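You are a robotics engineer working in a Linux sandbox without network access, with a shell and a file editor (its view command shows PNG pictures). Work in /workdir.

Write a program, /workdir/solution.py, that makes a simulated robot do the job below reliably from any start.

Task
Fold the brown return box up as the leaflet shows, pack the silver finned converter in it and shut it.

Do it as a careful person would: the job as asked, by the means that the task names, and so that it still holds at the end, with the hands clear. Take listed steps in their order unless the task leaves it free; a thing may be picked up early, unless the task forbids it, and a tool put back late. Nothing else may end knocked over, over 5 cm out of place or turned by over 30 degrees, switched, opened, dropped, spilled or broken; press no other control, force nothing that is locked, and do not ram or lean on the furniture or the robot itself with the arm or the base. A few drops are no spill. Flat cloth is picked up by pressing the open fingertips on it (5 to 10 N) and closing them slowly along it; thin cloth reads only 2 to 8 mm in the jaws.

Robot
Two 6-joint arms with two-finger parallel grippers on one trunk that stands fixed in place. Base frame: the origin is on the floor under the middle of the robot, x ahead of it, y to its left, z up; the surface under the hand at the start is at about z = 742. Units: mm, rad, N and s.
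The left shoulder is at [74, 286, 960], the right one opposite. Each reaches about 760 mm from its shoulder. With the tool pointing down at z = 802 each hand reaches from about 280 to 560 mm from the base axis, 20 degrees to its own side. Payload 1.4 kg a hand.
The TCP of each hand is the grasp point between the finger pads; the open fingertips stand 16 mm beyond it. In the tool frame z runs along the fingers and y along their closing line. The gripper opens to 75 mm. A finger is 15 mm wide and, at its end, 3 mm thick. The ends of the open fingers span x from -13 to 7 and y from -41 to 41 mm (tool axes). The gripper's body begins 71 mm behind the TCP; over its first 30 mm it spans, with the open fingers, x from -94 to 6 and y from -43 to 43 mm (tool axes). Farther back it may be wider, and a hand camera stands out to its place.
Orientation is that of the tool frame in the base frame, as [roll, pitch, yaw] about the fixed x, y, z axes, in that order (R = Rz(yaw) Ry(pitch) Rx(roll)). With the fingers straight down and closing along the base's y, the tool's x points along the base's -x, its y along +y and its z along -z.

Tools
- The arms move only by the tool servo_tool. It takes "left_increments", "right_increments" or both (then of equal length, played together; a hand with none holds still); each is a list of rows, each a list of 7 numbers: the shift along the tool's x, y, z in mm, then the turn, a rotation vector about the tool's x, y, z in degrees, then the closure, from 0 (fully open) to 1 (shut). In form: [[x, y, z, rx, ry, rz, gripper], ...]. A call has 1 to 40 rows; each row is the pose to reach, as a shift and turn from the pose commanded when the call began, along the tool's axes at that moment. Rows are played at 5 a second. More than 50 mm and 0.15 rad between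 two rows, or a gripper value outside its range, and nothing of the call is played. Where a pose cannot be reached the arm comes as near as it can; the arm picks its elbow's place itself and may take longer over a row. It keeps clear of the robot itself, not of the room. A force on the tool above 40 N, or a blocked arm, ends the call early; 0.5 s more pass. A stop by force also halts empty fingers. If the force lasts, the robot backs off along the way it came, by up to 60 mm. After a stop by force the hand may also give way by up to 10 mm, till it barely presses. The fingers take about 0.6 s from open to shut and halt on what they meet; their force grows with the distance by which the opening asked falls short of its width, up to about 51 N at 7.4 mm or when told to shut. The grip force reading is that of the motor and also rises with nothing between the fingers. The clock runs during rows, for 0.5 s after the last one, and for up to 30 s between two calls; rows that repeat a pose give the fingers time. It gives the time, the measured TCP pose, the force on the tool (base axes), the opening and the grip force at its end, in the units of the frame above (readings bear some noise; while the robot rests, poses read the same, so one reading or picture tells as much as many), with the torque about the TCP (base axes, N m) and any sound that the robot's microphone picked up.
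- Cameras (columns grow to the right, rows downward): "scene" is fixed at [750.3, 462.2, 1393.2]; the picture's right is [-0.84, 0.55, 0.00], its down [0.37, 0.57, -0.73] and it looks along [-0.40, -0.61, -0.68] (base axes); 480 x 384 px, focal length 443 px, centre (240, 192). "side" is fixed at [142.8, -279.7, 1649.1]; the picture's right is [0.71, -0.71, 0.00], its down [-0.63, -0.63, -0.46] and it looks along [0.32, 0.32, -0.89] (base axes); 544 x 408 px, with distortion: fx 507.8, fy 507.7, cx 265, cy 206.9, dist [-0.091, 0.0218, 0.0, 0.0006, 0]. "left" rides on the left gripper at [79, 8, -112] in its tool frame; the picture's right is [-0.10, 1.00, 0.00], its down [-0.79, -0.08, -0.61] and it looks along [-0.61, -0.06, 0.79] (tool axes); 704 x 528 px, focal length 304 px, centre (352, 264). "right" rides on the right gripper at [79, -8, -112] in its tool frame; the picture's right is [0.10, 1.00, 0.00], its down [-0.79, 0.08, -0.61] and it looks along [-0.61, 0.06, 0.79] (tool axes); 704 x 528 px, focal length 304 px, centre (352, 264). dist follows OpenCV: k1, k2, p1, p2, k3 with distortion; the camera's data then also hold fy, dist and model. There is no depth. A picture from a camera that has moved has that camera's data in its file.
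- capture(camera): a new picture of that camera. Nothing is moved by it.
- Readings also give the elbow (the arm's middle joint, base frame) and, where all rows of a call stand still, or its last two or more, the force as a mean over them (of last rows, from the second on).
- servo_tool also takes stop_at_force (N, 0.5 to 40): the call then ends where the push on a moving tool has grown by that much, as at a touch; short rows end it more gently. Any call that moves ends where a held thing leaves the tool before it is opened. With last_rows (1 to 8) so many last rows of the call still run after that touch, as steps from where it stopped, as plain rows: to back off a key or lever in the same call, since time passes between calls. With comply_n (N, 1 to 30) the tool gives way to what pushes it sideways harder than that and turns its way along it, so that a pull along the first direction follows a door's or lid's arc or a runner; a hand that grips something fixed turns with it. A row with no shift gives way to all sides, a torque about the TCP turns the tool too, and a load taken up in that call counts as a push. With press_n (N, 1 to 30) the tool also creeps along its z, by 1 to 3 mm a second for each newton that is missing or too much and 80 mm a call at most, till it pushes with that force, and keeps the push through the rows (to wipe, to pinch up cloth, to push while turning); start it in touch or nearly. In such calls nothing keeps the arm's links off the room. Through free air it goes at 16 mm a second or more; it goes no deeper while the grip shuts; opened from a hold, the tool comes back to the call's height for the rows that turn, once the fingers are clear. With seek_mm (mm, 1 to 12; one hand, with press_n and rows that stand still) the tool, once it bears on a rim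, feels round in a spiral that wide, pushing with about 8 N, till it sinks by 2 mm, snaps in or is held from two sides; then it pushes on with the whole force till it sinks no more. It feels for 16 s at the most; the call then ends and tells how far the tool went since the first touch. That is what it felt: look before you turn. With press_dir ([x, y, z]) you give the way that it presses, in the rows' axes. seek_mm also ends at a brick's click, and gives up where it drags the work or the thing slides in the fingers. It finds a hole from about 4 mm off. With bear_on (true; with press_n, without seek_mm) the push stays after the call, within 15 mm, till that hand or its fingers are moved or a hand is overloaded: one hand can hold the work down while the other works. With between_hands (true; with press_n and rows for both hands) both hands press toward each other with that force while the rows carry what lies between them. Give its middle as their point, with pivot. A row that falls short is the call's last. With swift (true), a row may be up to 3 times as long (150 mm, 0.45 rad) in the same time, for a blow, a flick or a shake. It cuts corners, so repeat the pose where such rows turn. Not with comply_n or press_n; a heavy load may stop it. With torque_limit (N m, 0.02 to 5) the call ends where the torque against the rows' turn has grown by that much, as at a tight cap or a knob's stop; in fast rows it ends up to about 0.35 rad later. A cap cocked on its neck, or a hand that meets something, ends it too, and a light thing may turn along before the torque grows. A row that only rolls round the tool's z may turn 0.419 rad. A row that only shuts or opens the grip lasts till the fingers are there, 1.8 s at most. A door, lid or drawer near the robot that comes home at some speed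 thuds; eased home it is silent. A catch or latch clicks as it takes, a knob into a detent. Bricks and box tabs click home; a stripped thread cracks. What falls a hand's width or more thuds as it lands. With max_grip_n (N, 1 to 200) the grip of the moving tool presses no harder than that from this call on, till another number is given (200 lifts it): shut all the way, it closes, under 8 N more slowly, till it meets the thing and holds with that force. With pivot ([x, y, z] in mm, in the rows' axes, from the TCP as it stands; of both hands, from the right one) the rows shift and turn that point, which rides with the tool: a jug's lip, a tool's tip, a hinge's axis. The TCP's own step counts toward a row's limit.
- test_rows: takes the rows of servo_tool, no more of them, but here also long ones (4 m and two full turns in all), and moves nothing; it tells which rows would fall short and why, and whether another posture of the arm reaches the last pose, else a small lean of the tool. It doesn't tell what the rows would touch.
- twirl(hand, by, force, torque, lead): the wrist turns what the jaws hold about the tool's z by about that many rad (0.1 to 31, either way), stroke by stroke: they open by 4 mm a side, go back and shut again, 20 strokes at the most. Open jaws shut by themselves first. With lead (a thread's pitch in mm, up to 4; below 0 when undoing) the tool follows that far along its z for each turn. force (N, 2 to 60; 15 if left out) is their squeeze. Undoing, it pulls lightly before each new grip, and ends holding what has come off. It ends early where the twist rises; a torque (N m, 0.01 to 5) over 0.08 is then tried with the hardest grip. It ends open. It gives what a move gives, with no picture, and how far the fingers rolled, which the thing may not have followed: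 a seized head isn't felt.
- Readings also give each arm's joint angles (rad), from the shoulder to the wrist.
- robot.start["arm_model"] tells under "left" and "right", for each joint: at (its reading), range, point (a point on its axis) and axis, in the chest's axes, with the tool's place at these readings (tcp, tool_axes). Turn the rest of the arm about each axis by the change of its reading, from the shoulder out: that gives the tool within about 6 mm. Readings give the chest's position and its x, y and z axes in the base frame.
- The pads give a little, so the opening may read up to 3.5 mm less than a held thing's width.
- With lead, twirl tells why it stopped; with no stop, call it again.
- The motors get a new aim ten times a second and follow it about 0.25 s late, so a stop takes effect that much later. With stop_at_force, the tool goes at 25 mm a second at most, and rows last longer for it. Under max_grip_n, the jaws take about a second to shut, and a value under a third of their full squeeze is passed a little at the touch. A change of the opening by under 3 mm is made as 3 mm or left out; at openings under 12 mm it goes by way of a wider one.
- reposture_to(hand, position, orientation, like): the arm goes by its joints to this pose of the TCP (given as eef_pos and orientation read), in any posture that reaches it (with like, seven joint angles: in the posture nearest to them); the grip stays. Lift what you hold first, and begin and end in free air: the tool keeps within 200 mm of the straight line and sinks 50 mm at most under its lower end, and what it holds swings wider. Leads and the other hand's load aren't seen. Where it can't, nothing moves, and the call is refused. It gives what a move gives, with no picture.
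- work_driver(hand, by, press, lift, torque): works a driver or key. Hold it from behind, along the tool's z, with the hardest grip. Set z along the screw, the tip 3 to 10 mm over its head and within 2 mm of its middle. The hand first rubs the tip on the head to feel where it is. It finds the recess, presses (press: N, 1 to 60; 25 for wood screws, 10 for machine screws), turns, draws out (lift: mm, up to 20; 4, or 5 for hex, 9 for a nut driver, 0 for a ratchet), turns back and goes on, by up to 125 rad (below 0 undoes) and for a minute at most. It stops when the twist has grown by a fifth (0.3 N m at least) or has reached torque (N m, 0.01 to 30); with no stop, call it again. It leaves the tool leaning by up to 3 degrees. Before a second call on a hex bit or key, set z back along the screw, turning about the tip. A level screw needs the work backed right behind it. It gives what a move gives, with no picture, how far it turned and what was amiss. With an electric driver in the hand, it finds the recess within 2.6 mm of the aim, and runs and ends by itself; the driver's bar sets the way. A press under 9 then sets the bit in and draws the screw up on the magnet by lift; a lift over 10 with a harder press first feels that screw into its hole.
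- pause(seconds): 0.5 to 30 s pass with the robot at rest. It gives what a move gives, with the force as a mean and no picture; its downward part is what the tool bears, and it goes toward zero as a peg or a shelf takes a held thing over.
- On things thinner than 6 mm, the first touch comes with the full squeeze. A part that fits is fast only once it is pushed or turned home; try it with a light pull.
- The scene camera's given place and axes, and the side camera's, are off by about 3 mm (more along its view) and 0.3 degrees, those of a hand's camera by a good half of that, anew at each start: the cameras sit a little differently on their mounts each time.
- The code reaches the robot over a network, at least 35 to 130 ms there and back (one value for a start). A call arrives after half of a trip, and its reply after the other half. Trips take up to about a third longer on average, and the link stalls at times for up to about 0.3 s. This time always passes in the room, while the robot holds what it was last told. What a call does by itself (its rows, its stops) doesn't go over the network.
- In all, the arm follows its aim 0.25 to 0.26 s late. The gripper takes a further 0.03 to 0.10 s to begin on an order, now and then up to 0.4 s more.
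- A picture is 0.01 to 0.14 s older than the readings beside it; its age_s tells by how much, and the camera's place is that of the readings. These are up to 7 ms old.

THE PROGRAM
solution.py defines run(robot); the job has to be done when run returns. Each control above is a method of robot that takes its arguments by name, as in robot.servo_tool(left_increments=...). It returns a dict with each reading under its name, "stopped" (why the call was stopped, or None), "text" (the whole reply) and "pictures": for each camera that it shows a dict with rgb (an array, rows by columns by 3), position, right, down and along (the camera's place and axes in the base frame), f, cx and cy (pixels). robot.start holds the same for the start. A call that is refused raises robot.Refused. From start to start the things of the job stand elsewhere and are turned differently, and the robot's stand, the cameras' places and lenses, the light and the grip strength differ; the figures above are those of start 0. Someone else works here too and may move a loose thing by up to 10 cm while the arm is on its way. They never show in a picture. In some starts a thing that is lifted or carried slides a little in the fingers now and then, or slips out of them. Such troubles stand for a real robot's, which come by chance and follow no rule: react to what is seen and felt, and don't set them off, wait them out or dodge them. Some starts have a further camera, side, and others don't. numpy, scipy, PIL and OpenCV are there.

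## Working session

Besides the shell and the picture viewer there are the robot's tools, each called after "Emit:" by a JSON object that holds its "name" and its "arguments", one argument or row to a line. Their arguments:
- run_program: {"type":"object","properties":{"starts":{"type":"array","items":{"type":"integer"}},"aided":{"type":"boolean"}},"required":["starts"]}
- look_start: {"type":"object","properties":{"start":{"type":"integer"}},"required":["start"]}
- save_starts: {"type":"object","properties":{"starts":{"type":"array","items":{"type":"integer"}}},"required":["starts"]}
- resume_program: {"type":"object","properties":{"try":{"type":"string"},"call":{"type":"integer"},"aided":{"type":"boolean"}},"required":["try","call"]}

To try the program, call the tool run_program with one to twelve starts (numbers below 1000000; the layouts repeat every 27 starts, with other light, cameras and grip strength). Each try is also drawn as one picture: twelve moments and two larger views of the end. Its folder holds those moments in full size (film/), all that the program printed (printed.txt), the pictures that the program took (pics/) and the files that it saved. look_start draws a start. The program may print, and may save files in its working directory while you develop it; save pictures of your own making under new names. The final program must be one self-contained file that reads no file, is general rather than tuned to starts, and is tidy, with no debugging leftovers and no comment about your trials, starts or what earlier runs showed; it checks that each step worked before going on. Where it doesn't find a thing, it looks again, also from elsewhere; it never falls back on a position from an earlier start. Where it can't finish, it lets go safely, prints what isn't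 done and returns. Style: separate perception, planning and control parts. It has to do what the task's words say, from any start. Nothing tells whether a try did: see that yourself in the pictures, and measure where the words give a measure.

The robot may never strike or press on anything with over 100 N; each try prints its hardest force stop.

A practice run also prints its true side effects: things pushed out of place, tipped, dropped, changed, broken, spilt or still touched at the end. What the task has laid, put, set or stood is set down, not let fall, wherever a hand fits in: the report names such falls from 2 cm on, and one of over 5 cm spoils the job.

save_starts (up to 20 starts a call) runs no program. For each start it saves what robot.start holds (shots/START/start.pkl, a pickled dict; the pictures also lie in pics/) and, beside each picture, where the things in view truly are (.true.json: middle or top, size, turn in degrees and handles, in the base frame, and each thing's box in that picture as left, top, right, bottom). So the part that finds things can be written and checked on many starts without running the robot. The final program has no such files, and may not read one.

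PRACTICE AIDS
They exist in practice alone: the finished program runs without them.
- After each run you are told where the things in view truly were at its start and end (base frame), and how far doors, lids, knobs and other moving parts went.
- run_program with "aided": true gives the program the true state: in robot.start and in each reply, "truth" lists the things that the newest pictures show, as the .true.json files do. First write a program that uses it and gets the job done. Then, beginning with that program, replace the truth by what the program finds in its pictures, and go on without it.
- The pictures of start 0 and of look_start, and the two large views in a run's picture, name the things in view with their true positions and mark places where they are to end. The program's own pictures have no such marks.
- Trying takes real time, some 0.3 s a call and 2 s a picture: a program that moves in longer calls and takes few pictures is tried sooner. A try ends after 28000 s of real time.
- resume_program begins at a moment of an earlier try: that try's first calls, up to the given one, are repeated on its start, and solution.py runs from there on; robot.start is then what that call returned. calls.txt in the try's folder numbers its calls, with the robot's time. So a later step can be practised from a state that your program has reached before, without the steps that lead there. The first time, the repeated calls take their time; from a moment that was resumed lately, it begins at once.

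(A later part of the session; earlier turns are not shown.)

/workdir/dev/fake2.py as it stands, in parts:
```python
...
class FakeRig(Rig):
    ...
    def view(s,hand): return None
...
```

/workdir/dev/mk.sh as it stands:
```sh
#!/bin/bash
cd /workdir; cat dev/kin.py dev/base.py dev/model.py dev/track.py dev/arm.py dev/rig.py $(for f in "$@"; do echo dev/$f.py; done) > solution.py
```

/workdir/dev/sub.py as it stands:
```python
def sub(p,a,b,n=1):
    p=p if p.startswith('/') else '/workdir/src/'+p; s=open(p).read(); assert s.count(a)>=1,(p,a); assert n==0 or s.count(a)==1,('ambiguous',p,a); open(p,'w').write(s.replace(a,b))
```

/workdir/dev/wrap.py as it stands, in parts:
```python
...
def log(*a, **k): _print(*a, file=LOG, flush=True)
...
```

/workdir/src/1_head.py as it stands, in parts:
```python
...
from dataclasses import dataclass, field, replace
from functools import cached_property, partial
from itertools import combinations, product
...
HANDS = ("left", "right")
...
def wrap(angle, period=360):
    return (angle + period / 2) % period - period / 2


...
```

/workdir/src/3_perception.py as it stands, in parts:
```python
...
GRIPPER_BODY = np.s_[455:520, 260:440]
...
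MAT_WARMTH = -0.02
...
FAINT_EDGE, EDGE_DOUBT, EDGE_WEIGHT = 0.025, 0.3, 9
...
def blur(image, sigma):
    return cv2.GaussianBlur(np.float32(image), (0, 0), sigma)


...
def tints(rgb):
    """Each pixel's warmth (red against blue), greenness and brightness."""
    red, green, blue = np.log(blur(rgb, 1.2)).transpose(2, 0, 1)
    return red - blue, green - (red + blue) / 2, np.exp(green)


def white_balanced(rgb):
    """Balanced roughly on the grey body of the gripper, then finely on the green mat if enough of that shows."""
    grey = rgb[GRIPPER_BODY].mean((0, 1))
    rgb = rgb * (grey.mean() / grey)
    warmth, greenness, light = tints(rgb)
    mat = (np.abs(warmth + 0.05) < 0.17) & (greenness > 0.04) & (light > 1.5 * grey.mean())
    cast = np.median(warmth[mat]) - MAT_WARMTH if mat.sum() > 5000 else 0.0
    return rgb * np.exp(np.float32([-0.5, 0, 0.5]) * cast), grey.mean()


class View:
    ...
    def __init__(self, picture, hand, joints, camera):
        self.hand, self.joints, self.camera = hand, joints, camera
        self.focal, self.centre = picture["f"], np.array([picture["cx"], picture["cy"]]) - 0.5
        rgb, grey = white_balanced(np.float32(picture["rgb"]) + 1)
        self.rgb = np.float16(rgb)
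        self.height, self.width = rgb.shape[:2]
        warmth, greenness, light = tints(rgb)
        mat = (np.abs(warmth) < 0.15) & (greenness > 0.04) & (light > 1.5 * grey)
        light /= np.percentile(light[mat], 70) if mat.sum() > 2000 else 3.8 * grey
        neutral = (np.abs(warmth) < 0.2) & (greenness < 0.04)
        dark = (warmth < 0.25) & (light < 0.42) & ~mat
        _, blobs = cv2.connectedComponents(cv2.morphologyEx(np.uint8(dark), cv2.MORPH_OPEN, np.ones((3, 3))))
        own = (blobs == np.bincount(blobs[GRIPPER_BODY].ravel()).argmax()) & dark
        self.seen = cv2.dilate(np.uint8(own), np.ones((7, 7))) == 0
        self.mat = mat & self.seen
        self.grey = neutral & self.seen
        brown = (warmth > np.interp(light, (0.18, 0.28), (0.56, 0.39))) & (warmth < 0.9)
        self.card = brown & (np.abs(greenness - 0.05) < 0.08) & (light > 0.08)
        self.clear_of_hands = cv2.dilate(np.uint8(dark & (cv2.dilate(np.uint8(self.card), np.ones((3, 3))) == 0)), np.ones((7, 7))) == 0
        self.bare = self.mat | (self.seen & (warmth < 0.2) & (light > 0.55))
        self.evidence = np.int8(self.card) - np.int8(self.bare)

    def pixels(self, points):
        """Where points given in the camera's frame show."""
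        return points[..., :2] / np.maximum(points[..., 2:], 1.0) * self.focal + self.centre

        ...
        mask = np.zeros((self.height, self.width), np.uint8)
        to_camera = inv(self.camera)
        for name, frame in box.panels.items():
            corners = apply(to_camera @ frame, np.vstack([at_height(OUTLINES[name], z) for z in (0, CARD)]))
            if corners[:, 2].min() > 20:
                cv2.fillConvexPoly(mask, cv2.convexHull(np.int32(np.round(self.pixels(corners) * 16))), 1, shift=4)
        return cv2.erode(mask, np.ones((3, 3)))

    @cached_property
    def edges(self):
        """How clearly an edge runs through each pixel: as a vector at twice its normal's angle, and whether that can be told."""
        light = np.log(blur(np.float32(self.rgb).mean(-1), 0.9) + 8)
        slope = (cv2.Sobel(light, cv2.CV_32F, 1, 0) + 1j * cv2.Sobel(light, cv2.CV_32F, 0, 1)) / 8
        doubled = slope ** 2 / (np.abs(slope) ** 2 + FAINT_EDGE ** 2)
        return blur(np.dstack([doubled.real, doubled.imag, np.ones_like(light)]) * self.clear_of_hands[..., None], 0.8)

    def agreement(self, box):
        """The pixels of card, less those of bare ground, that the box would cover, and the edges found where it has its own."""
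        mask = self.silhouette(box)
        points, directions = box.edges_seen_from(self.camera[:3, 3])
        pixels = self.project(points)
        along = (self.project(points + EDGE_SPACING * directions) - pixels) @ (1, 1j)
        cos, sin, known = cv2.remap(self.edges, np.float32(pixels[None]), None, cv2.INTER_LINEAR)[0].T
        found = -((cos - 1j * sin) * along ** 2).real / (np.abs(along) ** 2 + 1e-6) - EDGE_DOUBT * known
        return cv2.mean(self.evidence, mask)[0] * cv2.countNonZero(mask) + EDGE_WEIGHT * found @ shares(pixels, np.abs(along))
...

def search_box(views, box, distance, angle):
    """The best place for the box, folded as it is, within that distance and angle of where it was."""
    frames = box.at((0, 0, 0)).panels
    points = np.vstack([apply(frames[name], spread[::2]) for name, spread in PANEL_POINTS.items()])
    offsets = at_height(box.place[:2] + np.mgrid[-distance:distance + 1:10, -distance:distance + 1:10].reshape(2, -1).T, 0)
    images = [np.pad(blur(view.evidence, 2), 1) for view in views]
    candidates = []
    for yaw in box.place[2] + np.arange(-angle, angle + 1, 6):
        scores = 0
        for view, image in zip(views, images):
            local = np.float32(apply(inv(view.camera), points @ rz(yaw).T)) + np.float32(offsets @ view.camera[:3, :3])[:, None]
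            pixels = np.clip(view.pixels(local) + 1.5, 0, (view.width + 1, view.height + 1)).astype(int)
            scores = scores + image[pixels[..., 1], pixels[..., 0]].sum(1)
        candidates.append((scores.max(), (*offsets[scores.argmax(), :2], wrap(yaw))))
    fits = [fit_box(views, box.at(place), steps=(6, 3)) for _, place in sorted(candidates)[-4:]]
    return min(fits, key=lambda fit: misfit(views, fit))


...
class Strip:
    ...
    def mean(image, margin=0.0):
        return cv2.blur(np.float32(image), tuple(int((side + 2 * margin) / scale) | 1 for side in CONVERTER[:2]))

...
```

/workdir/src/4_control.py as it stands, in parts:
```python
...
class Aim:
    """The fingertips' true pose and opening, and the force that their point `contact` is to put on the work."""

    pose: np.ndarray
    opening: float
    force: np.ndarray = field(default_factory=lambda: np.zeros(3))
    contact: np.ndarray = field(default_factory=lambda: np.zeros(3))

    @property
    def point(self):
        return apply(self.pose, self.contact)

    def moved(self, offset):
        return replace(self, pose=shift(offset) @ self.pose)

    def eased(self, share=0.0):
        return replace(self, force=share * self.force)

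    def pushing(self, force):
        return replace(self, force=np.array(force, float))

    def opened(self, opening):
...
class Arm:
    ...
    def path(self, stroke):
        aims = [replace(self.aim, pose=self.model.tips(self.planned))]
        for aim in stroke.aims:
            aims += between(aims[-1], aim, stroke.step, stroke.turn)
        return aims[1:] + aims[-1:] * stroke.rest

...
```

```bash
cd /workdir && sed -n 331,610p src/5_planning.py
```

```text
            for flip in (1, -1):
                def grasp(b, angle=78, up=0):
                    return astride(b, wall, {wall: angle}, (0, side * (99.5 + up)), (0, -side, 0), (-flip, 0, 0))

                first = Aim(pose(grasp(box)[:3, :3], grasp(box, box.angles[wall] + 3)[:3, 3]), 36)
                poses = [first.drawn_back(55).pose] + [grasp(b, up=2) for b in boxes]
                reached = min(reachable(models[hand], poses), sum(np.cumprod([clear_of_shelf(T) for T in poses]))) - 1
                if box.angles[wall] > 45 and reached > 1:
                    loose = Aim(grasp(boxes[reached - 1], 75), 20)
                    take = [Stroke([first.drawn_back(55), first.drawn_back(2)]), Stroke([Aim(grasp(box, 76), 14), Aim(grasp(box), 0)], 8, 2)]
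                    slide = [Stroke([Aim(T, 0) for T in poses[1:reached + 1]], 10, 2, 0.08)]
                    let_go = [Stroke([loose] * 3 + [loose.drawn_back(55).opened(24)], 12, 0)]
                    options.append(((reached, hand, side, flip), Pinch(take, slide, let_go, 78), boxes[reached - 1]))
    if not options:
        raise Trouble("the box's sides are out of reach")
    rank, pinch, end = max(options, key=lambda option: option[0])
    return rank[1], pinch, end


FRONT_LINE = 12


def panel_in_box(name, angles):
    """The pose of a panel in the box's own frame."""
    box = Box(np.zeros(3)).folded(angles)
    return inv(box.frame) @ box.panels[name]


def inner_wall_frame(wall, top, inner):
    return panel_in_box("inner wall", {"front wall": wall, "wall top": top, "inner wall": inner})


def front_lift_strokes(box, firmness):
    """A finger pad prises the three front panels off the bench by friction on their edge and lifts them."""
    def pad(u, z, force=(0, 0)):
        return lengthwise(box, u, FRONT_LINE, z, 6, 40, force, -1)

    def lifted(t):
        inner = min(12, 0.3 * t)
        u, _, z = apply(inner_wall_frame(0.4 * t, 0.6 * t - inner, inner), (-129, 0, 0))
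        return pad(u + 2, z, (np.interp(z, (15, 50), (firmness, 5)), np.interp(z, (0, 10, 30), (1, 2, 1.5))))

    return [
        Stroke([pad(-139, 70), pad(-138, 14)]),
        Stroke([pad(-136, 1, (0, -3))], 5),
        Stroke([pad(-129, 0, (2, -3)), pad(-128, 0, (0.4 * firmness, -3)), pad(-127, 0, (0.7 * firmness, -4)), pad(-127, 0, (firmness, -4))], 3),
        Stroke([lifted(t) for t in range(0, 25, 2)], 5),
        Stroke([lifted(t) for t in range(26, 61, 3)], 5),
        Stroke([pad(-95, 54, (3.5, 1)), pad(-60, 62, (3, 0))], 5),
        Stroke([pad(-95, 52), pad(-125, 52), pad(-155, 50), pad(-160, 100)], 8, 0),
    ]


def behind_inner_wall(box, wall, bend, tilt, opening, force, radius):
    """The nearer finger's back on the inner wall, which is bent by `bend` from the front wall."""
    top = np.interp(bend, (0, 20, 70, 150, 180), (0, 10, 58, 72, 90))
    frame = inner_wall_frame(wall, top, bend - top)
    u, _, z = apply(frame, (-94 - radius, 0, 0)) - np.interp(wall + bend, (120, 200), (3, 0)) * (ry(-tilt) @ (1, 0, 0))
    return lengthwise(box, u, FRONT_LINE, z, tilt, opening, force * frame[(0, 2), 2], 1)


def front_bend_strokes(box):
    """Stand the front wall against the ears and crease its top, then let it spring back."""
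    def finger(u, z, force=(0, 0), opening=34):
        return lengthwise(box, u, FRONT_LINE, z, 32, opening, force, 1)

    def under(radius, angle, force=(0, 0)):
        c, s = cos_sin(angle)
        return finger(-49 - radius * c, max(radius * s, 12), force, 34 if radius < 70 else 14)

    behind = partial(behind_inner_wall, box)
    wall, bent = min(box.angles["front wall"], 50), np.clip(box.angles["wall top"] + box.angles["inner wall"], 5, 30)
    bends = ((bent + 8, 32, 34, 4, 18), (40, 32, 36, 5.5, 22), (55, 32, 38, 6, 25), (72, 30, 39, 7, 25), (85, 30, 39, 8, 25))
    return [
        Stroke([finger(-155, 90, opening=14), under(108, wall - 12), under(91, wall - 14), under(76, wall - 8),
                under(68, wall + 1, (2, 1)), under(66, max(wall + 5, 47), (2.5, 1))], 8),
        Stroke([behind(angle, bent + 5, 32, 34, 2.6, 15) for angle in range(62, 87, 6)], 6),
        Stroke([behind(92, *bend) for bend in bends], within=2, tries=2),
        Stroke([behind(90, 60, 32, 40, 2, 25), behind(75, 45, 32, 40, 0, 25), finger(-60, 68), finger(-100, 66), finger(-110, 100)], 8),
    ]


def front_unbend_strokes(box):
    """Hook a sprung inner wall from inside and lay it back, or it would sweep the ears along as the wall rises."""
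    def tip(u, z, force=(0, 0)):
        return lengthwise(box, u, FRONT_LINE, z, 0, 0, force)

    def inside(top, inner, force):
        frame = inner_wall_frame(0, top, inner)
        u, _, z = apply(frame, (-120, 0, CARD + 2))
        return tip(u, z, -force * frame[(0, 2), 2])

    return [
        Stroke([tip(-16, 90), tip(-16, 36)], 15),
        Stroke([tip(-30, 36, (-1, 0)), tip(-55, 36, (-1, 0)), inside(52, 56, 1), inside(30, 40, 1), inside(14, 25, 1)], 5, 3),
        Stroke([inside(30, 40, 0), tip(-70, 42), tip(-55, 90)], 8, 0),
    ]


def front_roll_strokes(box):
    """Roll the inner wall over the ears and down into the box, so that the doubled wall comes between the jaws."""
    def behind(wall, least_bend, more_bend, *values):
        return behind_inner_wall(box, wall, max(least_bend, bent + more_bend), *values, 28)

    wall, bent = min(box.angles["front wall"], 53), box.angles["wall top"] + box.angles["inner wall"]
    rising = ((wall - 13, 40, -5, 0), (wall - 7, 44, 0, 0), (wall + 5, 52, 4, 1), (58, 52, 5, 1), (70, 60, 8, 2))
    rising = [behind(*angles, 32, 42, force) for *angles, force in rising]
    rolls = ((80, 68, 10, 32, 42, 3), (85, 76, 13, 32, 42, 4), (87, 90, 18, 28, 42, 7), (88, 104, 24, 20, 40, 8), (88, 120, 34, 10, 36, 8))
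    return [
        Stroke([rising[0].moved(box.frame[:3, :3] @ (-20, 0, 50))] + rising, 6),
        Stroke([behind(*roll) for roll in rolls], within=2, tries=2),
        Stroke([lengthwise(box, -51.5, FRONT_LINE, 6, 0, 29, (0, -6), -1)], 4),
    ]


def front_squeeze_strokes(box):
    """Draw the inner wall to the front wall by its very edge, and lift it as the tabs come over the base."""
    def jaws(z, opening, up):
        return lengthwise(box, -51, FRONT_LINE, z, 0, opening, (0, up), -1)

    return [Stroke([jaws(5, 23, -4), jaws(5, 18, -3), jaws(7, 14, 0)], 1),
            Stroke([on_front_wall(box, 16, 14, 4, FRONT_LINE, 10)], 3, 0, 0.06),
            Stroke([on_front_wall(box, 18, 0, 3, FRONT_LINE, 10)], rest=5, grip=35)]


def on_front_wall(box, z, opening, up=0, v=0, lean=0):
    """Jaws astride the doubled front wall."""
    return spot(box.frame, (-45.7, v, z), rx(lean) @ rz(-90) @ DOWN, opening, (0, 0, up))


def tab_strokes(box, grip):
    """Strokes that slide lightly down the doubled wall, which drags the tabs into their slots, and strokes that let it be."""
    def jaws(z, opening, up):
        return on_front_wall(box, z, opening, up, FRONT_LINE, 10)

    slide = [Stroke([jaws(18 - k, 0, -2 * k) for k in range(1, 13)], rest=2, grip=grip), Stroke([jaws(6, 0, -push) for push in (16, 8, 3)])]
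    return slide, [Stroke([jaws(8, 14, 0)], rest=3, grip=FULL_GRIP), Stroke([jaws(14, 14, 0)], 3, 2)]


def regrip_strokes(box):
    """Take the doubled wall anew, low enough to draw the tabs over the base."""
    def jaws(opening):
        return on_front_wall(box, 14, opening, 0, FRONT_LINE, 10)

    return [Stroke([jaws(15)], within=3, grip=FULL_GRIP), Stroke([jaws(0)], rest=5)]


def wall_top_strokes(box):
    """The left finger's flared edge comes across the doubled wall's top, from over the box, and presses on it."""
    def bar(u, z, force=0, v=58):
        return spot(box.frame, (u, v, z), facing(192, 55) @ rz(-122), 0, (0, 0, -force))

    return [
        Stroke([bar(35, 90, v=45), bar(-25, 64)], 15, 0),
        Stroke([bar(-52, 54)], within=2, tries=2),
        Stroke([bar(-52, 43), *(bar(-52, 41, force) for force in (4, 8, 11, 14))], 3, 2),
    ]


def off_wall_top_strokes(box, aim):
    """The finger rises straight up before it draws back, for its edge bites into the card."""
    above = aim.raised(TABLE + 58 - aim.point[2])
    away = [above.moved(box.frame[:3, :3] @ offset) for offset in ((25, 0, 16), (85, 7, 34))]
    return [Stroke([aim.eased(0.5), aim.eased(), above], 8, 2), Stroke([above], within=4), Stroke(away, 8, 1)]


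def pitched(box, aim, angle):
    """The aim of the hand on the front wall that tips the box up on that wall's foot."""
    foot = box.frame @ shift((-50.5, 0, 0))
    return Aim(foot @ pose(ry(-angle)) @ inv(foot) @ aim.pose, aim.opening)


def lid_raise_strokes(box):
    """Shut fingers go under the lid while the box is tipped, and then swing the back wall up with it."""
    def tip(u, z, tilt, force=(0, 0)):
        return lengthwise(box, u, 0, z, -tilt, 0, force, skew=np.interp(u, (60, 160), (0, 34)))

    def under(radius, angle, force=0):
        c, s = cos_sin(angle)
        return tip(49 + radius * c, 1.5 + radius * s, np.interp(angle, (20, 70), (56, 45)), (-force * s, force * c))

    reach = [Stroke([tip(235, 90, 56), tip(232, 18, 56)]),
             Stroke([under(135, 6), under(132, 14, 1), under(130, 20, 1)], 8)]
    swing = [Stroke([under(np.interp(angle, (20, 60), (130, 115)), angle, 1.4) for angle in range(25, 81, 5)], 10),
             Stroke([under(115, angle, 1.6) for angle in (85, 90, 95, 100)], 10, 2),
             Stroke([under(115, angle) for angle in range(90, 29, -10)] + [tip(215, 60, 50), tip(215, 150, 45)], 15)]
    return reach, swing


def on_lid(box, wall, lid, force, radius=56, tilt=45):
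    """Shut fingers on the lid's outer face."""
    frame = panel_in_box("lid", {"back wall": wall, "lid": lid})
    u, _, z = apply(frame, (87 + radius, 0, -2))
    return lengthwise(box, u, 10, z, -tilt, 0, force * frame[(0, 2), 2], skew=np.interp(wall + lid, (30, 100), (36, 10)))


def lid_over_strokes(box):
    """Stand the back wall up and bring the lid half way over, so that its wings enter the box."""
    return [
        Stroke([lengthwise(box, u, 10, z, -56, skew=36) for u, z in ((214, 100), (208, 14), (155, 14))], 12),
        Stroke([on_lid(box, wall, 0, 1.5, np.interp(wall, (20, 70), (68, 58)), np.interp(wall, (20, 70), (56, 45))) for wall in range(15, 91, 5)], 10),
        Stroke([on_lid(box, 90, lid, np.interp(lid, (0, 12), (1.8, 3))) for lid in range(0, 46, 5)], 6),
    ]


def tuck_strokes(box):
    """Strokes for each hand in turn: the left lowers the lid while the right guides the flap behind the front wall."""
    def tip(u, z, tilt, force=0):
        return lengthwise(box, u, 0, z, tilt, 0, (force, 0))

    flush = lengthwise(box, -31, -10, 41, 72, force=(0, -8))
    return [
        ("right", Stroke([tip(-45, 55, 68), tip(-80, 55, 50), tip(-80, 52, 15)], 10)),
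        ("left", Stroke([on_lid(box, 90, lid, 3) for lid in (55, 63)], within=1.5)),
        ("right", Stroke([tip(-62, 49, 15)], within=2, tries=2)),
        ("right", Stroke([tip(-48, 46, 15, 1.5), tip(-36, 44, 22, 3)], within=1.5)),
        ("left", Stroke([on_lid(box, 90, lid, 3.5) for lid in (70, 77)], within=1.5)),
        ("right", Stroke([tip(-60, 60, 30), tip(-100, 90, 35)], 8)),
        ("right", Stroke([flush.raised(34), flush.raised(17)])),
        ("right", Stroke([flush.eased(), flush.eased(0.6), flush], 4, 2)),
        ("left", Stroke([on_lid(box, 90, 90, 0).raised(height) for height in (18, 70)], 5)),
        ("right", Stroke([flush.eased(), flush.raised(14), flush.raised(50)], 3)),
    ]


@dataclass(frozen=True)
class Carry:
    """The hand that carries the converter, and its aims: on the converter where it lies, on the way, and at the goal."""

    hand: str
    take: Aim
    way: list
    put: Aim


def plan_carry(models, start, turning_point, goal, floor=0.0, height=15.0):
    """The most upright grip that takes the converter low over the bench to a point with room to turn it,
    from there at `height` to the goal, and down onto the floor; None if there is no such grip."""
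    least = wrap(goal[2] - start[2], 180)
    for tilt in (0, 10, 20, 28, -10, -20):
        for hand in HANDS[::-1]:
            for flip in (0, 180):
                grip = rz(flip) @ (9 * np.tan(tilt * DEG), 0, 3 + abs(tilt) / 14)
                for turn in (least, least - np.copysign(180, least)):
                    def held(position, share, z):
                        frame = shift((0, 0, z)) @ on_table((*position[:2], start[2] + share * turn))
                        return Aim(frame @ pose(facing(flip, tilt), grip), 0, np.array([0, 0, CONVERTER_WEIGHT]))

                    take, put = held(start, 0, 0).eased(), held(goal, 1, floor).pushing((0, 0, -3))
                    way = [held(start, 0, 15), *(held(turning_point, share, 15) for share in np.linspace(0, 1, 7)),
                           held(turning_point, 1, height), held(goal, 1, height)]
                    if feasible(models[hand], [take.raised(67), take, *way, put, put.raised(70)], 0.08):
                        return Carry(hand, take, way, put)
    return None


def plan_parking(models, strip, parking, start):
    """A carry to the parking place or, failing that, to a place on the way where a better grip may be had."""
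    far, close = ((min(start[0] + ahead, 430), strip.right + 85, 45) for ahead in (85, 50))
    for turning_point, goal in ((far, parking), (far, (far[0], *parking[1:])), (far, far), (close, (close[0], *parking[1:]))):
        carry = plan_carry(models, start, turning_point, goal)
        if carry is not None:
            return carry
    return None




def converter_slide_strokes(models, place):
    """The hand that slides the converter from where no grip reaches it toward the middle of the bench, and its strokes."""
    way = np.array([80 * np.sign(WORK_CENTRE[0] - place[0]), 0, 0])
    nearest = np.clip(way @ rz(place[2]), (-28, -12, 0), (28, 12, 0)) + (0, 0, CONVERTER[2])
    for tilt, hand, heading in product((0, -12, -24, 15, 30, 45), HANDS[::-1], (0, 30, -30)):
        start = Aim(pose(facing(heading, tilt), apply(on_table(place), nearest)), 6, np.array([0, 0, -12.0]))
        if feasible(models[hand], [start.raised(67), start.raised(-25), start.moved(way)], 0.08):
            return hand, slide_strokes([start, start.moved(way)])
    raise Trouble("the converter is out of reach")
```

```bash
cd /workdir && sed -n 76,182p src/6_job.py; cat src/mk.sh; ls src dev | head -80; free -m; nproc
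```

```text
    def achieve(self, step):
        """Work at a step until a look at the box shows that it is done."""
        self.watched = step.panels
        for self.attempt in range(step.attempts):
            if step.reached():
                break
            try:
                step.action()
                self.look()
            except Trouble as trouble:
                print(f"Trying to {step.goal}: {trouble}.")
                self.start_afresh()
        if not step.reached():
            return False
        self.expect(step.fixes)
        return True

    def start_afresh(self):
        self.let_go()
        try:
            if self.sites is not None:
                self.look()
        except Trouble as trouble:
            print(f"Looking again: {trouble}.")

    def let_go(self):
        """Both hands let go of what they hold and draw clear of the box."""
        for hand in sorted(HANDS, key=lambda hand: hand in self.holds):
            for _ in range(3):
                try:
                    self.release(hand)
                    break
                except Trouble as trouble:
                    print(f"Drawing back the {hand} hand: {trouble}.")

    # Looking

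    def free_hands(self):
        """The hands that hold nothing; the one that reaches farther across comes first."""
        return sorted(set(HANDS) - set(self.holds), key=lambda hand: SIDE_OF[hand] * (self.arms[hand].aim.point[1] - self.box.place[1]))

    def views_from(self, place, out, height, opening=0):
        """Views by the free hands alone: an arm under load bends, which puts its camera off."""
        hands = self.free_hands()
        for hand in hands:
            self.rig.hop(hand, perch(hand, place, out, height, opening))
        return [self.rig.view(hand) for hand in hands]

    def look(self):
        """Find the box anew, from other places too if need be."""
        for lookout in LOOKOUTS:
            views = self.views_from(self.box.place, *lookout)
            box = find_box(views, self.box, self.watched)
            if box is not None:
                self.box = box
                return views
        raise Trouble("the box is not to be seen")

    def check_box_in_place(self):
        before = self.box.place
        self.look()
        if not near(before, self.box.place, 12, 7):
            raise Trouble("the box has moved")

    def find_blank(self):
        for offset in (0, -70, 70):
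            views = self.views_from(WORK_CENTRE + (0, offset, 0), 130, 200, WIDE_OPEN)
            for view in views:
                box = search_box([view], Box(WORK_CENTRE), 200, 180)
                if blank_in_camera(view, box) is not None:
                    return box
        raise Trouble("the blank is not to be seen")

    def calibrate(self):
        """Both cameras view the flat blank from many postures, which tells where the hands truly are."""
        self.box = self.find_blank()
        views = self.views_from(self.box.place, *LOOKOUTS[0], WIDE_OPEN)
        for hand in HANDS:
            self.rig.hop(OTHER[hand], aside(OTHER[hand], self.box.place))
            for aim in calibration_aims(self.models[hand], hand, self.box):
                self.rig.hop(hand, aim)
                views.append(self.rig.view(hand))
            self.rig.hop(hand, perch(hand, self.box.place))
        views += self.views_from(self.box.place, *LOOKOUTS[0], WIDE_OPEN)
        poses = [blank_in_camera(view, search_box([view], self.box, 60, 18)) for view in views]
        sightings = [(view, *found) for view, found in zip(views, poses) if found is not None]
        if min(sum(view.hand == hand for view, _, _ in sightings) for hand in HANDS) < 12:
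            raise Trouble("the blank shows in too few pictures")
        errors, place, misses = calibrate(self.models, sightings, self.box.place)
        if np.percentile(misses, 90) > 12:
            raise Trouble("the blank has moved")
        for hand, arm in self.arms.items():
            tips = tips_in_camera(arm.model, [view for view in views if view.hand == hand])
            arm.recalibrate(errors[hand], tips)
        for view in views:
            view.camera = self.models[view.hand].camera(view.joints)
        self.box = Box(place)
        self.strip = find_strip(views, self.box)
        self.sites = choose_sites(self.strip)

    def locate_converter(self):
        """Look for the converter where it was seen last, then all over the strip."""
        self.let_go()
        spots = [(self.strip.front + x, self.strip.right + y) for x, y in ((130, 110), (250, 130), (60, 190), (250, 280), (130, 300))]
        for x, y in ([] if self.converter is None else [self.converter[:2] + (0, 60)]) + spots:
            self.converter = find_converter(self.views_from((x, y), 110, 190), self.strip, np.array([x + 40, y - 30]), 250)
#!/bin/bash
# mk.sh [dev]  -> /workdir/solution.py
cd /workdir/src; python3 - "$@" <<'P'
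import glob,sys,os
parts=[open(f).read().strip('\n') for f in sorted(glob.glob('[0-9]_*.py'))]
if len(sys.argv)>1: parts.append(open('/workdir/dev/wrap.py').read().replace('FROM = None','FROM = %r'%(tuple(sys.argv[2:4]) or None,)).replace('LAST = None','LAST = %s'%os.environ.get('LAST')).replace('AT = None','AT = %s'%os.environ.get('AT')))
open('/workdir/solution.py','w').write('\n\n\n'.join(parts)+'\n')
P
dev:
all.py
arm.py
base.py
cal.py
cal0.pkl
cal1.pkl
cal15.pkl
calib1.py
calib2.py
calib3.py
clear.py
colors.py
common.py
e1.py
e10.py
e11.py
e12.py
e13.py
e14.py
e15.py
e16.py
e17.py
e18.py
e19.py
e2.py
e20.py
e21.py
e22.py
e3.py
e4.py
e5.py
e6.py
e7.py
e8.py
e9.py
evalconv.py
evalfit.py
explore.py
f2.sh
fake.py
fake2.py
geo.py
kin.py
load.py
looks.py
main.py
mk.sh
model.py
mont.py
ortho.npy
refit.py
rig.py
show.py
src_bak_070
src_bak_073
src_bak_077
src_bak_ctx12
stands.json
sub.py
tr.sh
track.py
trueposes.json
views.pkl
views2.pkl
vis.py
wrap.py

src:
1_head.py
2_models.py
3_perception.py
4_control.py
5_planning.py
6_job.py
mk.sh
               total        used        free      shared  buff/cache   available
Mem:            3984         348        3144          13         729        3636
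Swap:              0           0           0
2
```

```bash
cd /workdir && cat dev/wrap.py; cat dev/f2.sh; cat dev/sub.py; cat dev/tr.sh; ls runs | tail -12; grep -n "\.rgb\|\.edges\b" src/*.py dev/looks.py dev/evalfit.py dev/evalconv.py dev/fake2.py | cut -c1-140
```

```text
# ---- development wrapper: logs estimates against the truth, saves states and views
import pickle, time, os
FROM = None
LAST = None
AT = None
SHORT = {n: ''.join(w[0] for w in n.split()) for n in PANELS}; SHORT.update(flap='fl', lid='lid')
LOG = open('log.txt', 'w')
def log(*a, **k): _print(*a, file=LOG, flush=True)
import builtins; _print = builtins.print
def say(*a, **k): log(*a); _print(*[str(x)[:150] for x in a], flush=True)
print = say
class Logged:
    def __init__(s, robot):
        s.robot, s.start, s.Refused, s.calls, s.truth, s.fresh, s.log, s.t = robot, robot.start, robot.Refused, 0, {}, {}, [], 0
        s.said = {}; s.note(robot.start)
    def note(s, r):
        s.t = r.get('time_s', s.t)
        if 'truth' in r:
            s.fresh = {t['name'].replace('brown return box', '').replace('lid wing', 'wing').replace('lid flap', 'flap').strip() or 'box': t for t in r['truth']}
            s.truth.update(s.fresh)
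    def __getattr__(s, name):
        if name.startswith('__'): raise AttributeError(name)
        def call(**k):
            try: r = getattr(s.robot, name)(**k)
            except s.robot.Refused: s.calls += 1; raise
            s.calls += 1; s.note(r)
            if r.get('stopped'): log('   STOP call', s.calls, r['stopped'][:110])
            if name != 'capture':
                extra = [l for l in r['text'].splitlines() if l.strip() and not re.match(r'(time_s|(left|right)_[a-z_ ]*|chest [a-z]*|truth):', l) and l != r.get('stopped')]
                for l in extra:
                    key = re.sub(r'[-0-9.]+', '', l)[:60]; s.said[key] = s.said.get(key, 0) + 1
                    if s.said[key] < 6: log('   call', s.calls, l[:260])
                s.log.append(dict(call=s.calls, name=name, text=r['text'], truth=s.fresh, hand=next((h for h in HANDS if h + '_increments' in k), None)))
            return r
        return call
def true_place(t):
    pairs = [((0, 0), t['box']['centre'][:2])] if 'box' in t else []
    pairs += [(p, t[k]['pivot'][:2]) for k, p in (('left side', (0, 81.5)), ('right side', (0, -81.5)), ('front wall', (-49, 0)), ('back wall', (49, 0))) if k in t]
    if len(pairs) < 2: return None
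    a, b = (np.array([complex(*p[i]) for p in pairs]) for i in (0, 1))
    w = np.angle(((b - b.mean()) * (a - a.mean()).conj()).sum()); c = b.mean() - a.mean() * np.exp(1j * w)
    return np.array([c.real, c.imag, w / DEG])
def r1(v): return np.round(np.array(v, float), 1).tolist()
class DevRig(Rig):
    def view(s, hand):
        picture = s.robot.capture(camera=hand)["pictures"][hand]; model = s.arms[hand].model
        joints = model.chain.solve(camera_pose(picture) @ inv(model.mount), s.arms[hand].joints)[0]
        v = View(picture, hand, joints, model.camera(joints)); v.raw = dict(picture={k: (np.uint8(x) if k == 'rgb' else x) for k, x in picture.items()}, hand=hand, joints=joints, call=s.robot.calls, truth=dict(s.robot.fresh))
        s.seen.append(v); return v
    def play(s, hand, path, grip=None):
        try: Rig.play(s, hand, path, grip)
        finally:
            a = s.arms[hand]; R = s.robot; B = inv(s.job.box.frame)
            if R.log: R.log[-1]['dev'] = 'aim %s is %s open %.1f' % (*('(%d %d %d)' % tuple(np.round(apply(B, p))) for p in (a.aim.point, apply(a.tips(), a.aim.contact))), a.opening)
class DevJob(Job):
    def __init__(s, robot):
        Job.__init__(s, robot); s.rig.__class__ = DevRig; s.rig.seen = []; s.rig.job = s; s.looks = []
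    def keep(s, kind, views, **more):
        s.looks.append(dict(kind=kind, views=[dict(v.raw, camera=v.camera) for v in views], truth=dict(s.rig.robot.truth), watched=s.watched, holds=list(s.holds), **more))
    def look(s):
        before = s.box; R = s.rig.robot; n = len(s.rig.seen)
        try: views = Job.look(s)
        except Trouble: s.keep('lost', s.rig.seen[n:], before=(before.place, before.angles)); raise
        t = {**views[0].raw['truth'], **R.fresh}; p = true_place(t)
        line = '  look %d (call %d) %s misfit %.2f' % (len(s.looks), R.calls, r1(s.box.place), misfit(views, s.box))
        if p is not None: line += ' err %s' % r1(s.box.place - p)
        log(line, ' '.join('%s %.0f/%s' % (SHORT[k], s.box.angles[k], '%.0f' % t[k]['now'] if k in t else '?') for k in PANELS if k in s.watched or (k in t and abs(t[k].get('now', 0) - s.box.angles[k]) > 9)), '(%d views)' % (len(s.rig.seen) - n) * (len(s.rig.seen) - n > len(views)))
        s.keep('look', views, before=(before.place, before.angles), after=(s.box.place, s.box.angles)); s.rig.seen.clear()
        return views
    def calibrate(s):
        try: Job.calibrate(s)
        finally: s.keep('calibrate', s.rig.seen, after=(s.box.place, s.box.angles)); s.rig.seen.clear()
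        log('  strip', r1(list(vars(s.strip).values())), {h: r1(m.errors[:6] / DEG) + r1((m.mount @ m.tips_in_camera)[:3, 3]) for h, m in s.models.items()})
_find, _calibrate = find_converter, calibrate
def calibrate(models, sightings, place):
    out = _calibrate(models, sightings, place); log('  sightings', len(sightings), 'misses', r1(np.percentile(out[2], (50, 90, 100)))); return out
def find_converter(views, strip, centre, distance, floor=TABLE):
    score, place = max(converter_match(view, strip, centre, distance, floor) for view in views); t = JOB.rig.robot.truth.get('silver finned converter')
    log('  converter %d' % len(JOB.looks), r1(place), 'score %.2f' % score, 'true', t and (t['centre'], t['yaw'], t.get('tilt')))
    JOB.keep('converter', views, args=(centre, distance, floor), strip=vars(strip)); JOB.rig.seen.clear(); return np.array(place) if score > CONVERTER_SCORE else None
def state(job):
    arms = {h: dict({k: v for k, v in vars(a).items() if k not in ('model', 'aim')}, aim=vars(a.aim), errors=a.model.errors, tips=a.model.tips_in_camera) for h, a in job.arms.items()}
    return dict(start={k: v for k, v in job.rig.robot.start.items() if k != 'pictures'}, calls=job.rig.robot.calls, truth=job.rig.robot.truth, arms=arms, box=(job.box.place, job.box.angles), strip=job.strip and vars(job.strip),
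                holds={h: f.__name__ for h, f in job.holds.items()}, converter=job.converter, creased=set(job.creased), packed=job.packed)
def restore(job, S):
    for h, a in job.arms.items():
        d = dict(S['arms'][h]); a.model.errors, a.model.tips_in_camera = d.pop('errors'), d.pop('tips'); a.aim = Aim(**d.pop('aim')); vars(a).update(d)
    job.rig.robot.calls, job.rig.robot.truth = S['calls'], S['truth']; job.box = Box(*S['box']); job.strip = Strip(**S['strip']); job.sites = choose_sites(job.strip)
    job.holds = {h: globals()[f] for h, f in S['holds'].items()}; job.converter, job.creased, job.packed = S['converter'], S['creased'], S['packed']
def run(robot):
    global JOB
    global FROM
    R = Logged(robot); first = 0; now = robot.start
    if now['time_s'] < 1: FROM = None
    if FROM:
        first = int(FROM[1]) + 1; S = pickle.load(open('/workdir/runs/%s/state_%s.pkl' % FROM, 'rb')); R.start = S['start']
    JOB = job = DevJob(R)
    if FROM: restore(job, S)
    if FROM and AT:
        for a in job.arms.values(): a.read(now); a.aim = a.aim.opened(a.opening); a.settle()
        job.rig.adrift.update(HANDS); job.holds.clear(); job.expect(AT); job.watched = tuple(AT); job.look()
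    steps = list(job.steps())
    try:
        for k, step in enumerate(steps):
            if k < first: continue
            ok = job.achieve(step); (log if ok and (k != LAST or not FROM) and k < len(steps) - 1 else say)('== %d %s: %s, attempts %d, call %d, t %.0f' % (k, step.goal, 'ok' if ok else 'FAILED', job.attempt, R.calls, R.t), flush=True)
            if not ok: job.let_go(); return
            if k == LAST and FROM: pickle.dump(state(job), open('state_%d.pkl' % k, 'wb')); return
            pickle.dump(state(job), open('state_%d.pkl' % k, 'wb'))
    finally:
        for look in job.looks:
            for v in look['views']:
                if not isinstance(v['picture']['rgb'], bytes): v['picture']['rgb'] = cv2.imencode('.png', v['picture']['rgb'])[1].tobytes()
        pickle.dump(job.looks, open('looks.pkl', 'wb'))
        with open('trace.txt', 'w') as f:
            for e in R.log:
                t = e['truth']; p = true_place(t); force = [re.search(r'%s_force: (.*)' % h, e['text']) for h in (e['hand'], OTHER.get(e['hand']))]
                f.write('%d %s %s F%s | %s %s\n' % (e['call'], str(e['hand'])[0], e.get('dev', ''), ' o'.join(x[1].replace(',', '') for x in force if x), p is not None and r1(p) or '', ' '.join('%s%.0f' % (SHORT[k], t[k]['now']) for k in PANELS if k in t and abs(t[k].get('now', 0)) > 2)))
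#!/bin/sh
# dry run without the harmless lead/dq entries
cd /workdir; src/mk.sh dev >/dev/null
for n in "$@"; do echo $n; done | xargs -P2 -I{} sh -c 'python3 dev/fake2.py {} > /tmp/f2_{}.txt 2>&1'
for n in "$@"; do sed -E "s/'(lead|dq)': \([^]]*\]\),? ?//g" /tmp/f2_$n.txt | grep -v '{}$'; done
def sub(p,a,b,n=1):
    p=p if p.startswith('/') else '/workdir/src/'+p; s=open(p).read(); assert s.count(a)>=1,(p,a); assert n==0 or s.count(a)==1,('ambiguous',p,a); open(p,'w').write(s.replace(a,b))
#!/bin/sh
# tr.sh RUN STEP_FROM STEP_TO [skip]: the trace between two steps' ends
a=$(grep "^== $2 " runs/$1/log.txt | sed 's/.*call \([0-9]*\).*/\1/'); b=$(grep "^== $3 " runs/$1/log.txt | sed 's/.*call \([0-9]*\).*/\1/')
awk -v a=$a -v b=$b -v k=${4:-0} -v n=${5:-999} '$1>a+k && $1<=b && $1<=a+k+n && $2!="N"' runs/$1/trace.txt | sed -E "s/ (${DROP:-ls|rs|lbe|rbe|lfe|rfe})-?[0-9]+//g" | cut -c1-170
074_start127
075_start122
076_start122
077_start122
078_start118
078_start126
078_start128
078_start129
078_start130
078_start131
078_start132
078_start149
src/3_perception.py:52:        self.rgb = np.float16(rgb)
src/3_perception.py:89:        light = np.log(blur(np.float32(self.rgb).mean(-1), 0.9) + 8)
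src/3_perception.py:100:        cos, sin, known = cv2.remap(self.edges, np.float32(pixels[None]), None, cv2.INTER_LINEAR)[0].T
src/3_perception.py:203:    rgb = blur(view.rgb, 0.7)
src/3_perception.py:267:    patch = cv2.resize(np.float32(view.rgb[top:top + 26, left:left + 40]).mean(-1), None, fx=4, fy=4, interpolation=
src/3_perception.py:336:    light = np.log(np.float32(view.rgb).mean(-1))
```

```bash
cd /workdir && for s in 132 118 149; do echo "== $s"; grep -n -i "trying\|drawing\|looking\|step" runs/078_start$s/log.txt | cut -c1-230 | head -60; done
```

```text
== 132
35:Trying to prop the right side on its back ear: a panel is out of reach.
39:Trying to prop the right side on its back ear: a panel is out of reach.
== 118
30:Trying to fold up the right side: stopped in row 9 (right hand): the arm was blocked (hand on something outside); the commanded pose is now the measured one.
39:Trying to fold up the right side: stopped in row 15 (right hand): the arm was blocked (hand on something outside); the commanded pose is now the measured one.
44:Trying to fold up the right side: stopped in row 9 (right hand): the arm was blocked (hand on something outside); the commanded pose is now the measured one.
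102:Trying to fold the left wing: the fingers missed the card.
== 149
65:Trying to roll the inner wall in and its tabs into their slots: stopped in row 6 (right hand): the force on the tool passed its limit at 40 N (the readings are from after the stop); the commanded pose is now the measured one.
71:Drawing back the right hand: stopped in row 5 (right hand): the force on the tool passed its limit at 40 N (the readings are from after the stop); the commanded pose is now the measured one.
73:Drawing back the right hand: stopped in row 6 (right hand): the force on the tool passed its limit at 40 N (the readings are from after the stop); the commanded pose is now the measured one.
75:Drawing back the right hand: stopped in row 6 (right hand): the force on the tool passed its limit at 40 N (the readings are from after the stop); the commanded pose is now the measured one.
```

```bash
cd /workdir && python3 - <<'P'
import sys; sys.path.insert(0,'dev')
from sub import sub
sub('1_head.py','from functools import cached_property, partial','from functools import cached_property, lru_cache, partial')
sub('3_perception.py','''def white_balanced(rgb):
    """Balanced roughly on the grey body of the gripper, then finely on the green mat if enough of that shows."""
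    grey = rgb[GRIPPER_BODY].mean((0, 1))
    rgb = rgb * (grey.mean() / grey)
    warmth, greenness, light = tints(rgb)
    mat = (np.abs(warmth + 0.05) < 0.17) & (greenness > 0.04) & (light > 1.5 * grey.mean())
    cast = np.median(warmth[mat]) - MAT_WARMTH if mat.sum() > 5000 else 0.0
    return rgb * np.exp(np.float32([-0.5, 0, 0.5]) * cast), grey.mean()
''','''def white_balance(rgb):
    """Gains that balance the colours roughly on the grey body of the gripper, and finely on the green mat if enough of that shows.

    Also gives the brightness of that grey."""
    grey = rgb[GRIPPER_BODY].mean((0, 1))
    gains = grey.mean() / grey
    warmth, greenness, light = tints(rgb * gains)
    mat = (np.abs(warmth + 0.05) < 0.17) & (greenness > 0.04) & (light > 1.5 * grey.mean())
    cast = np.median(warmth[mat]) - MAT_WARMTH if mat.sum() > 5000 else 0.0
    return np.float32(gains * np.exp(np.array([-0.5, 0, 0.5]) * cast)), grey.mean()
''')
sub('3_perception.py','''        rgb, grey = white_balanced(np.float32(picture["rgb"]) + 1)
        self.rgb = np.float16(rgb)
        self.height, self.width = rgb.shape[:2]
        warmth, greenness, light = tints(rgb)
''','''        self.raw = np.uint8(picture["rgb"])
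        self.height, self.width = self.raw.shape[:2]
        self.gains, grey = white_balance(np.float32(self.raw) + 1)
        warmth, greenness, light = tints(self.rgb)
''')
sub('3_perception.py','''    def pixels(self, points):
''','''    @property
    def rgb(self):
        return (np.float32(self.raw) + 1) * self.gains

    def pixels(self, points):
''')
sub('3_perception.py','''    @cached_property
    def edges(self):
        """How clearly an edge runs through each pixel: as a vector at twice its normal's angle, and whether that can be told."""
        light = np.log(blur(np.float32(self.rgb).mean(-1), 0.9) + 8)
        slope = (cv2.Sobel(light, cv2.CV_32F, 1, 0) + 1j * cv2.Sobel(light, cv2.CV_32F, 0, 1)) / 8
        doubled = slope ** 2 / (np.abs(slope) ** 2 + FAINT_EDGE ** 2)
        return blur(np.dstack([doubled.real, doubled.imag, np.ones_like(light)]) * self.clear_of_hands[..., None], 0.8)

''','')
sub('3_perception.py','cv2.remap(self.edges, ','cv2.remap(edge_map(self), ')
sub('3_perception.py','''def search_box(views''','''@lru_cache(maxsize=len(HANDS))
def edge_map(view):
    """How clearly an edge runs through each pixel: as a vector at twice its normal's angle, and whether that can be told."""
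    light = np.log(blur(view.rgb.mean(-1), 0.9) + 8)
    slope = (cv2.Sobel(light, cv2.CV_32F, 1, 0) + 1j * cv2.Sobel(light, cv2.CV_32F, 0, 1)) / 8
    doubled = slope ** 2 / (np.abs(slope) ** 2 + FAINT_EDGE ** 2)
    return blur(np.dstack([doubled.real, doubled.imag, np.ones_like(light)]) * view.clear_of_hands[..., None], 0.8)


def search_box(views''')
sub('3_perception.py','np.float32(view.rgb[top:top + 26, left:left + 40]).mean(-1)','view.rgb[top:top + 26, left:left + 40].mean(-1)')
sub('3_perception.py','light = np.log(np.float32(view.rgb).mean(-1))','light = np.log(view.rgb.mean(-1))')
sub('/workdir/dev/wrap.py',"v.raw = dict(picture={k: (np.uint8(x) if k == 'rgb' else x) for k, x in picture.items()}","v.rec = dict(picture={k: (cv2.imencode('.png', np.uint8(x))[1].tobytes() if k == 'rgb' else x) for k, x in picture.items()}")
sub('/workdir/dev/wrap.py',"dict(v.raw, camera","dict(v.rec, camera")
sub('/workdir/dev/wrap.py',"views[0].raw['truth']","views[0].rec['truth']")
P
cat dev/looks.py dev/load.py; grep -n "raw" dev/fake2.py dev/evalfit.py dev/evalconv.py
```

```text
import sys; sys.path.insert(0,'/workdir/dev')
from load import *
G=load(); globals().update(G); exec(open('/workdir/dev/vis.py').read())
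exec('def true_place'+open('/workdir/dev/wrap.py').read().split('def true_place')[1].split('class DevRig')[0])
def looks(run): return pickle.load(open(glob.glob(f'/workdir/runs/{run}*/looks.pkl')[0],'rb'))
def view(v):
    p=dict(v['picture']); p['rgb']=cv2.imdecode(np.frombuffer(p['rgb'],np.uint8),1); V=View(p,v['hand'],v['joints'],v['camera']); V.raw=v; return V
def views(look): return [view(v) for v in look['views']]
def true_angles(look):
    t={}; [t.update(v['truth']) for v in look['views']]; t={**look['truth'],**t}
    return {k:t[k]['now'] for k in PANELS if k in t and 'now' in t[k]}
def true_box(look):
    t={}; [t.update(v['truth']) for v in look['views']]; return true_place(t)
import glob,json,pickle,os,numpy as np
def load(parts='123456'):
    G={}
    exec(compile(''.join(open(f).read() for f in sorted(glob.glob('/workdir/src/[0-9]_*.py')) if os.path.basename(f)[0] in parts),'solution','exec'),G)
    return G
def start(n): return pickle.load(open(f'/workdir/shots/{n}/start.pkl','rb'))
def truth(n):
    T={}
    for f in sorted(glob.glob(f'/workdir/shots/{n}/pics/*.true.json')):
        t=json.load(open(f))
        for e in (t if isinstance(t,list) else t['things']): T[e['name']]=e
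    return T
STANDS=json.load(open('/workdir/dev/stands.json'))
POSES=json.load(open('/workdir/dev/trueposes.json'))
```

```bash
cd /workdir && sed -n 20,48p runs/078_start118/log.txt | cut -c1-200; echo; sed -n 28,46p runs/078_start132/log.txt | cut -c1-200
```

```text
  look 6 (call 142) [357.3, 87.2, -0.4] misfit 0.02 err [-5.7, -5.5, -1.1]  
== 2 lay the blank straight: ok, attempts 1, call 142, t 247
  look 7 (call 145) [356.9, 85.4, -0.7] misfit 0.01 err [-6.1, -7.4, -1.6] ls 0/1 
  look 8 (call 148) [356.9, 86.1, -0.7] misfit 0.02 err [-6.1, -6.7, -1.6] ls 1/1 
  look 9 (call 159) [357.2, 88.8, -0.5] misfit 0.02 err [-5.8, -6.0, -1.4] ls 70/71 
== 3 fold up the left side: ok, attempts 1, call 159, t 284
  look 10 (call 165) [358.0, 87.8, -0.7] misfit 0.02 err [-5.0, -7.0, -1.5] rs 0/0 
  look 11 (call 168) [358.3, 88.1, -0.8] misfit 0.02 err [-4.7, -6.7, -1.7] rs 0/0 
   STOP call 172 stopped in row 9 (right hand): the arm was blocked (hand on something outside); the commanded pose is now the 
   call 172 stops so far: 1
Trying to fold up the right side: stopped in row 9 (right hand): the arm was blocked (hand on something outside); the commanded pose is now the measured one.
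   call 173 stops so far: 1
   call 174 stops so far: 1
   call 175 stops so far: 1
   call 176 stops so far: 1
  look 12 (call 184) [358.0, 87.8, -0.4] misfit 0.01 err [-5.0, -5.9, -1.2] rs 0/0 
  look 13 (call 186) [358.0, 87.4, -0.6] misfit 0.02 err [-5.0, -6.4, -1.4] rs 0/0 
  look 14 (call 189) [358.0, 87.4, -0.6] misfit 0.02 err [-5.0, -6.4, -1.4] rs 0/0 
   STOP call 194 stopped in row 15 (right hand): the arm was blocked (hand on something outside); the commanded pose is now the
Trying to fold up the right side: stopped in row 15 (right hand): the arm was blocked (hand on something outside); the commanded pose is now the measured one.
  look 15 (call 206) [358.3, 87.4, -0.4] misfit 0.01 err [-4.9, -5.8, -1.5] rs 5/5 
  look 16 (call 208) [358.6, 87.7, -0.4] misfit 0.01 err [-4.8, -5.5, -1.5] rs 7/5 
  look 17 (call 211) [358.6, 87.7, -0.4] misfit 0.02 err [-4.6, -5.5, -1.5] rs 7/5 
   STOP call 215 stopped in row 9 (right hand): the arm was blocked (hand on something outside); the commanded pose is now the 
Trying to fold up the right side: stopped in row 9 (right hand): the arm was blocked (hand on something outside); the commanded pose is now the measured one.
  look 18 (call 227) [358.2, 86.9, -0.5] misfit 0.02 err [-4.8, -5.8, -1.3] rs 4/4 
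  look 19 (call 229) [358.5, 86.6, -0.7] misfit 0.01 err [-4.5, -6.0, -1.4] rs 6/4 
  look 20 (call 232) [358.5, 86.6, -0.7] misfit 0.02 err [-4.5, -6.0, -1.4] rs 6/4 
  look 21 (call 243) [358.5, 85.1, -0.7] misfit 0.02 err [-4.9, -6.3, -1.6] rs 70/72 

  look 12 (call 180) [358.1, 99.8, 6.9] misfit 0.02 err [-17.7, 5.8, 1.0] rs 0/0 
  look 13 (call 191) [358.1, 101.3, 7.4] misfit 0.02 err [-17.5, 5.7, 0.8] rs 69/71 
== 4 fold up the right side: ok, attempts 1, call 191, t 370
  look 14 (call 196) [358.1, 101.3, 7.4] misfit 0.01 err [-17.7, 6.4, 0.9] rs 69/71 rfe 0/-1 
  look 15 (call 199) [358.1, 101.3, 7.4] misfit 0.01 err [-17.7, 6.4, 0.9] rs 69/71 rfe 0/-1 
  look 16 (call 206) [358.4, 101.6, 7.3] misfit 0.01 err [-17.2, 7.0, 0.6] rs 70/71 rfe 88/86 
== 5 fold in the right front ear: ok, attempts 1, call 206, t 416
Trying to prop the right side on its back ear: a panel is out of reach.
  look 17 (call 212) [358.4, 100.1, 7.4] misfit 0.01 err [-17.4, 5.7, 0.8] rs 71/71 rbe -1/-1 
  look 18 (call 214) [358.0, 101.6, 7.4] misfit 0.01 err [-17.8, 7.3, 0.7] rs 69/71 rbe 4/-1 
  look 19 (call 217) [358.0, 101.6, 7.4] misfit 0.01 err [-17.8, 7.3, 0.7] rs 69/71 rbe 4/-1 
Trying to prop the right side on its back ear: a panel is out of reach.
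  look 20 (call 223) [357.3, 99.4, 7.4] misfit 0.01 err [-17.5, 6.0, 0.8] rs 71/71 rbe -3/-1 
  look 21 (call 225) [356.9, 100.6, 7.4] misfit 0.01 err [-17.9, 7.3, 0.7] rs 70/71 rbe -3/-1 
  look 22 (call 228) [356.9, 100.6, 7.4] misfit 0.01 err [-17.9, 7.3, 0.7] rs 70/71 rbe -3/-1 
  look 23 (call 235) [357.3, 99.8, 7.6] misfit 0.01 err [-17.5, 6.7, 0.9] rs 79/81 rbe -44/-44 
== 6 prop the right side on its back ear: ok, attempts 3, call 235, t 484
  look 24 (call 241) [356.5, 95.3, 7.4] misfit 0.01 err [-16.6, 3.4, 1.1] ls 60/70 lfe 0/-1 
  look 25 (call 244) [355.7, 96.8, 7.0] misfit 0.01 err [-16.6, 4.9, 0.5] ls 69/70 lfe 0/-1 
```

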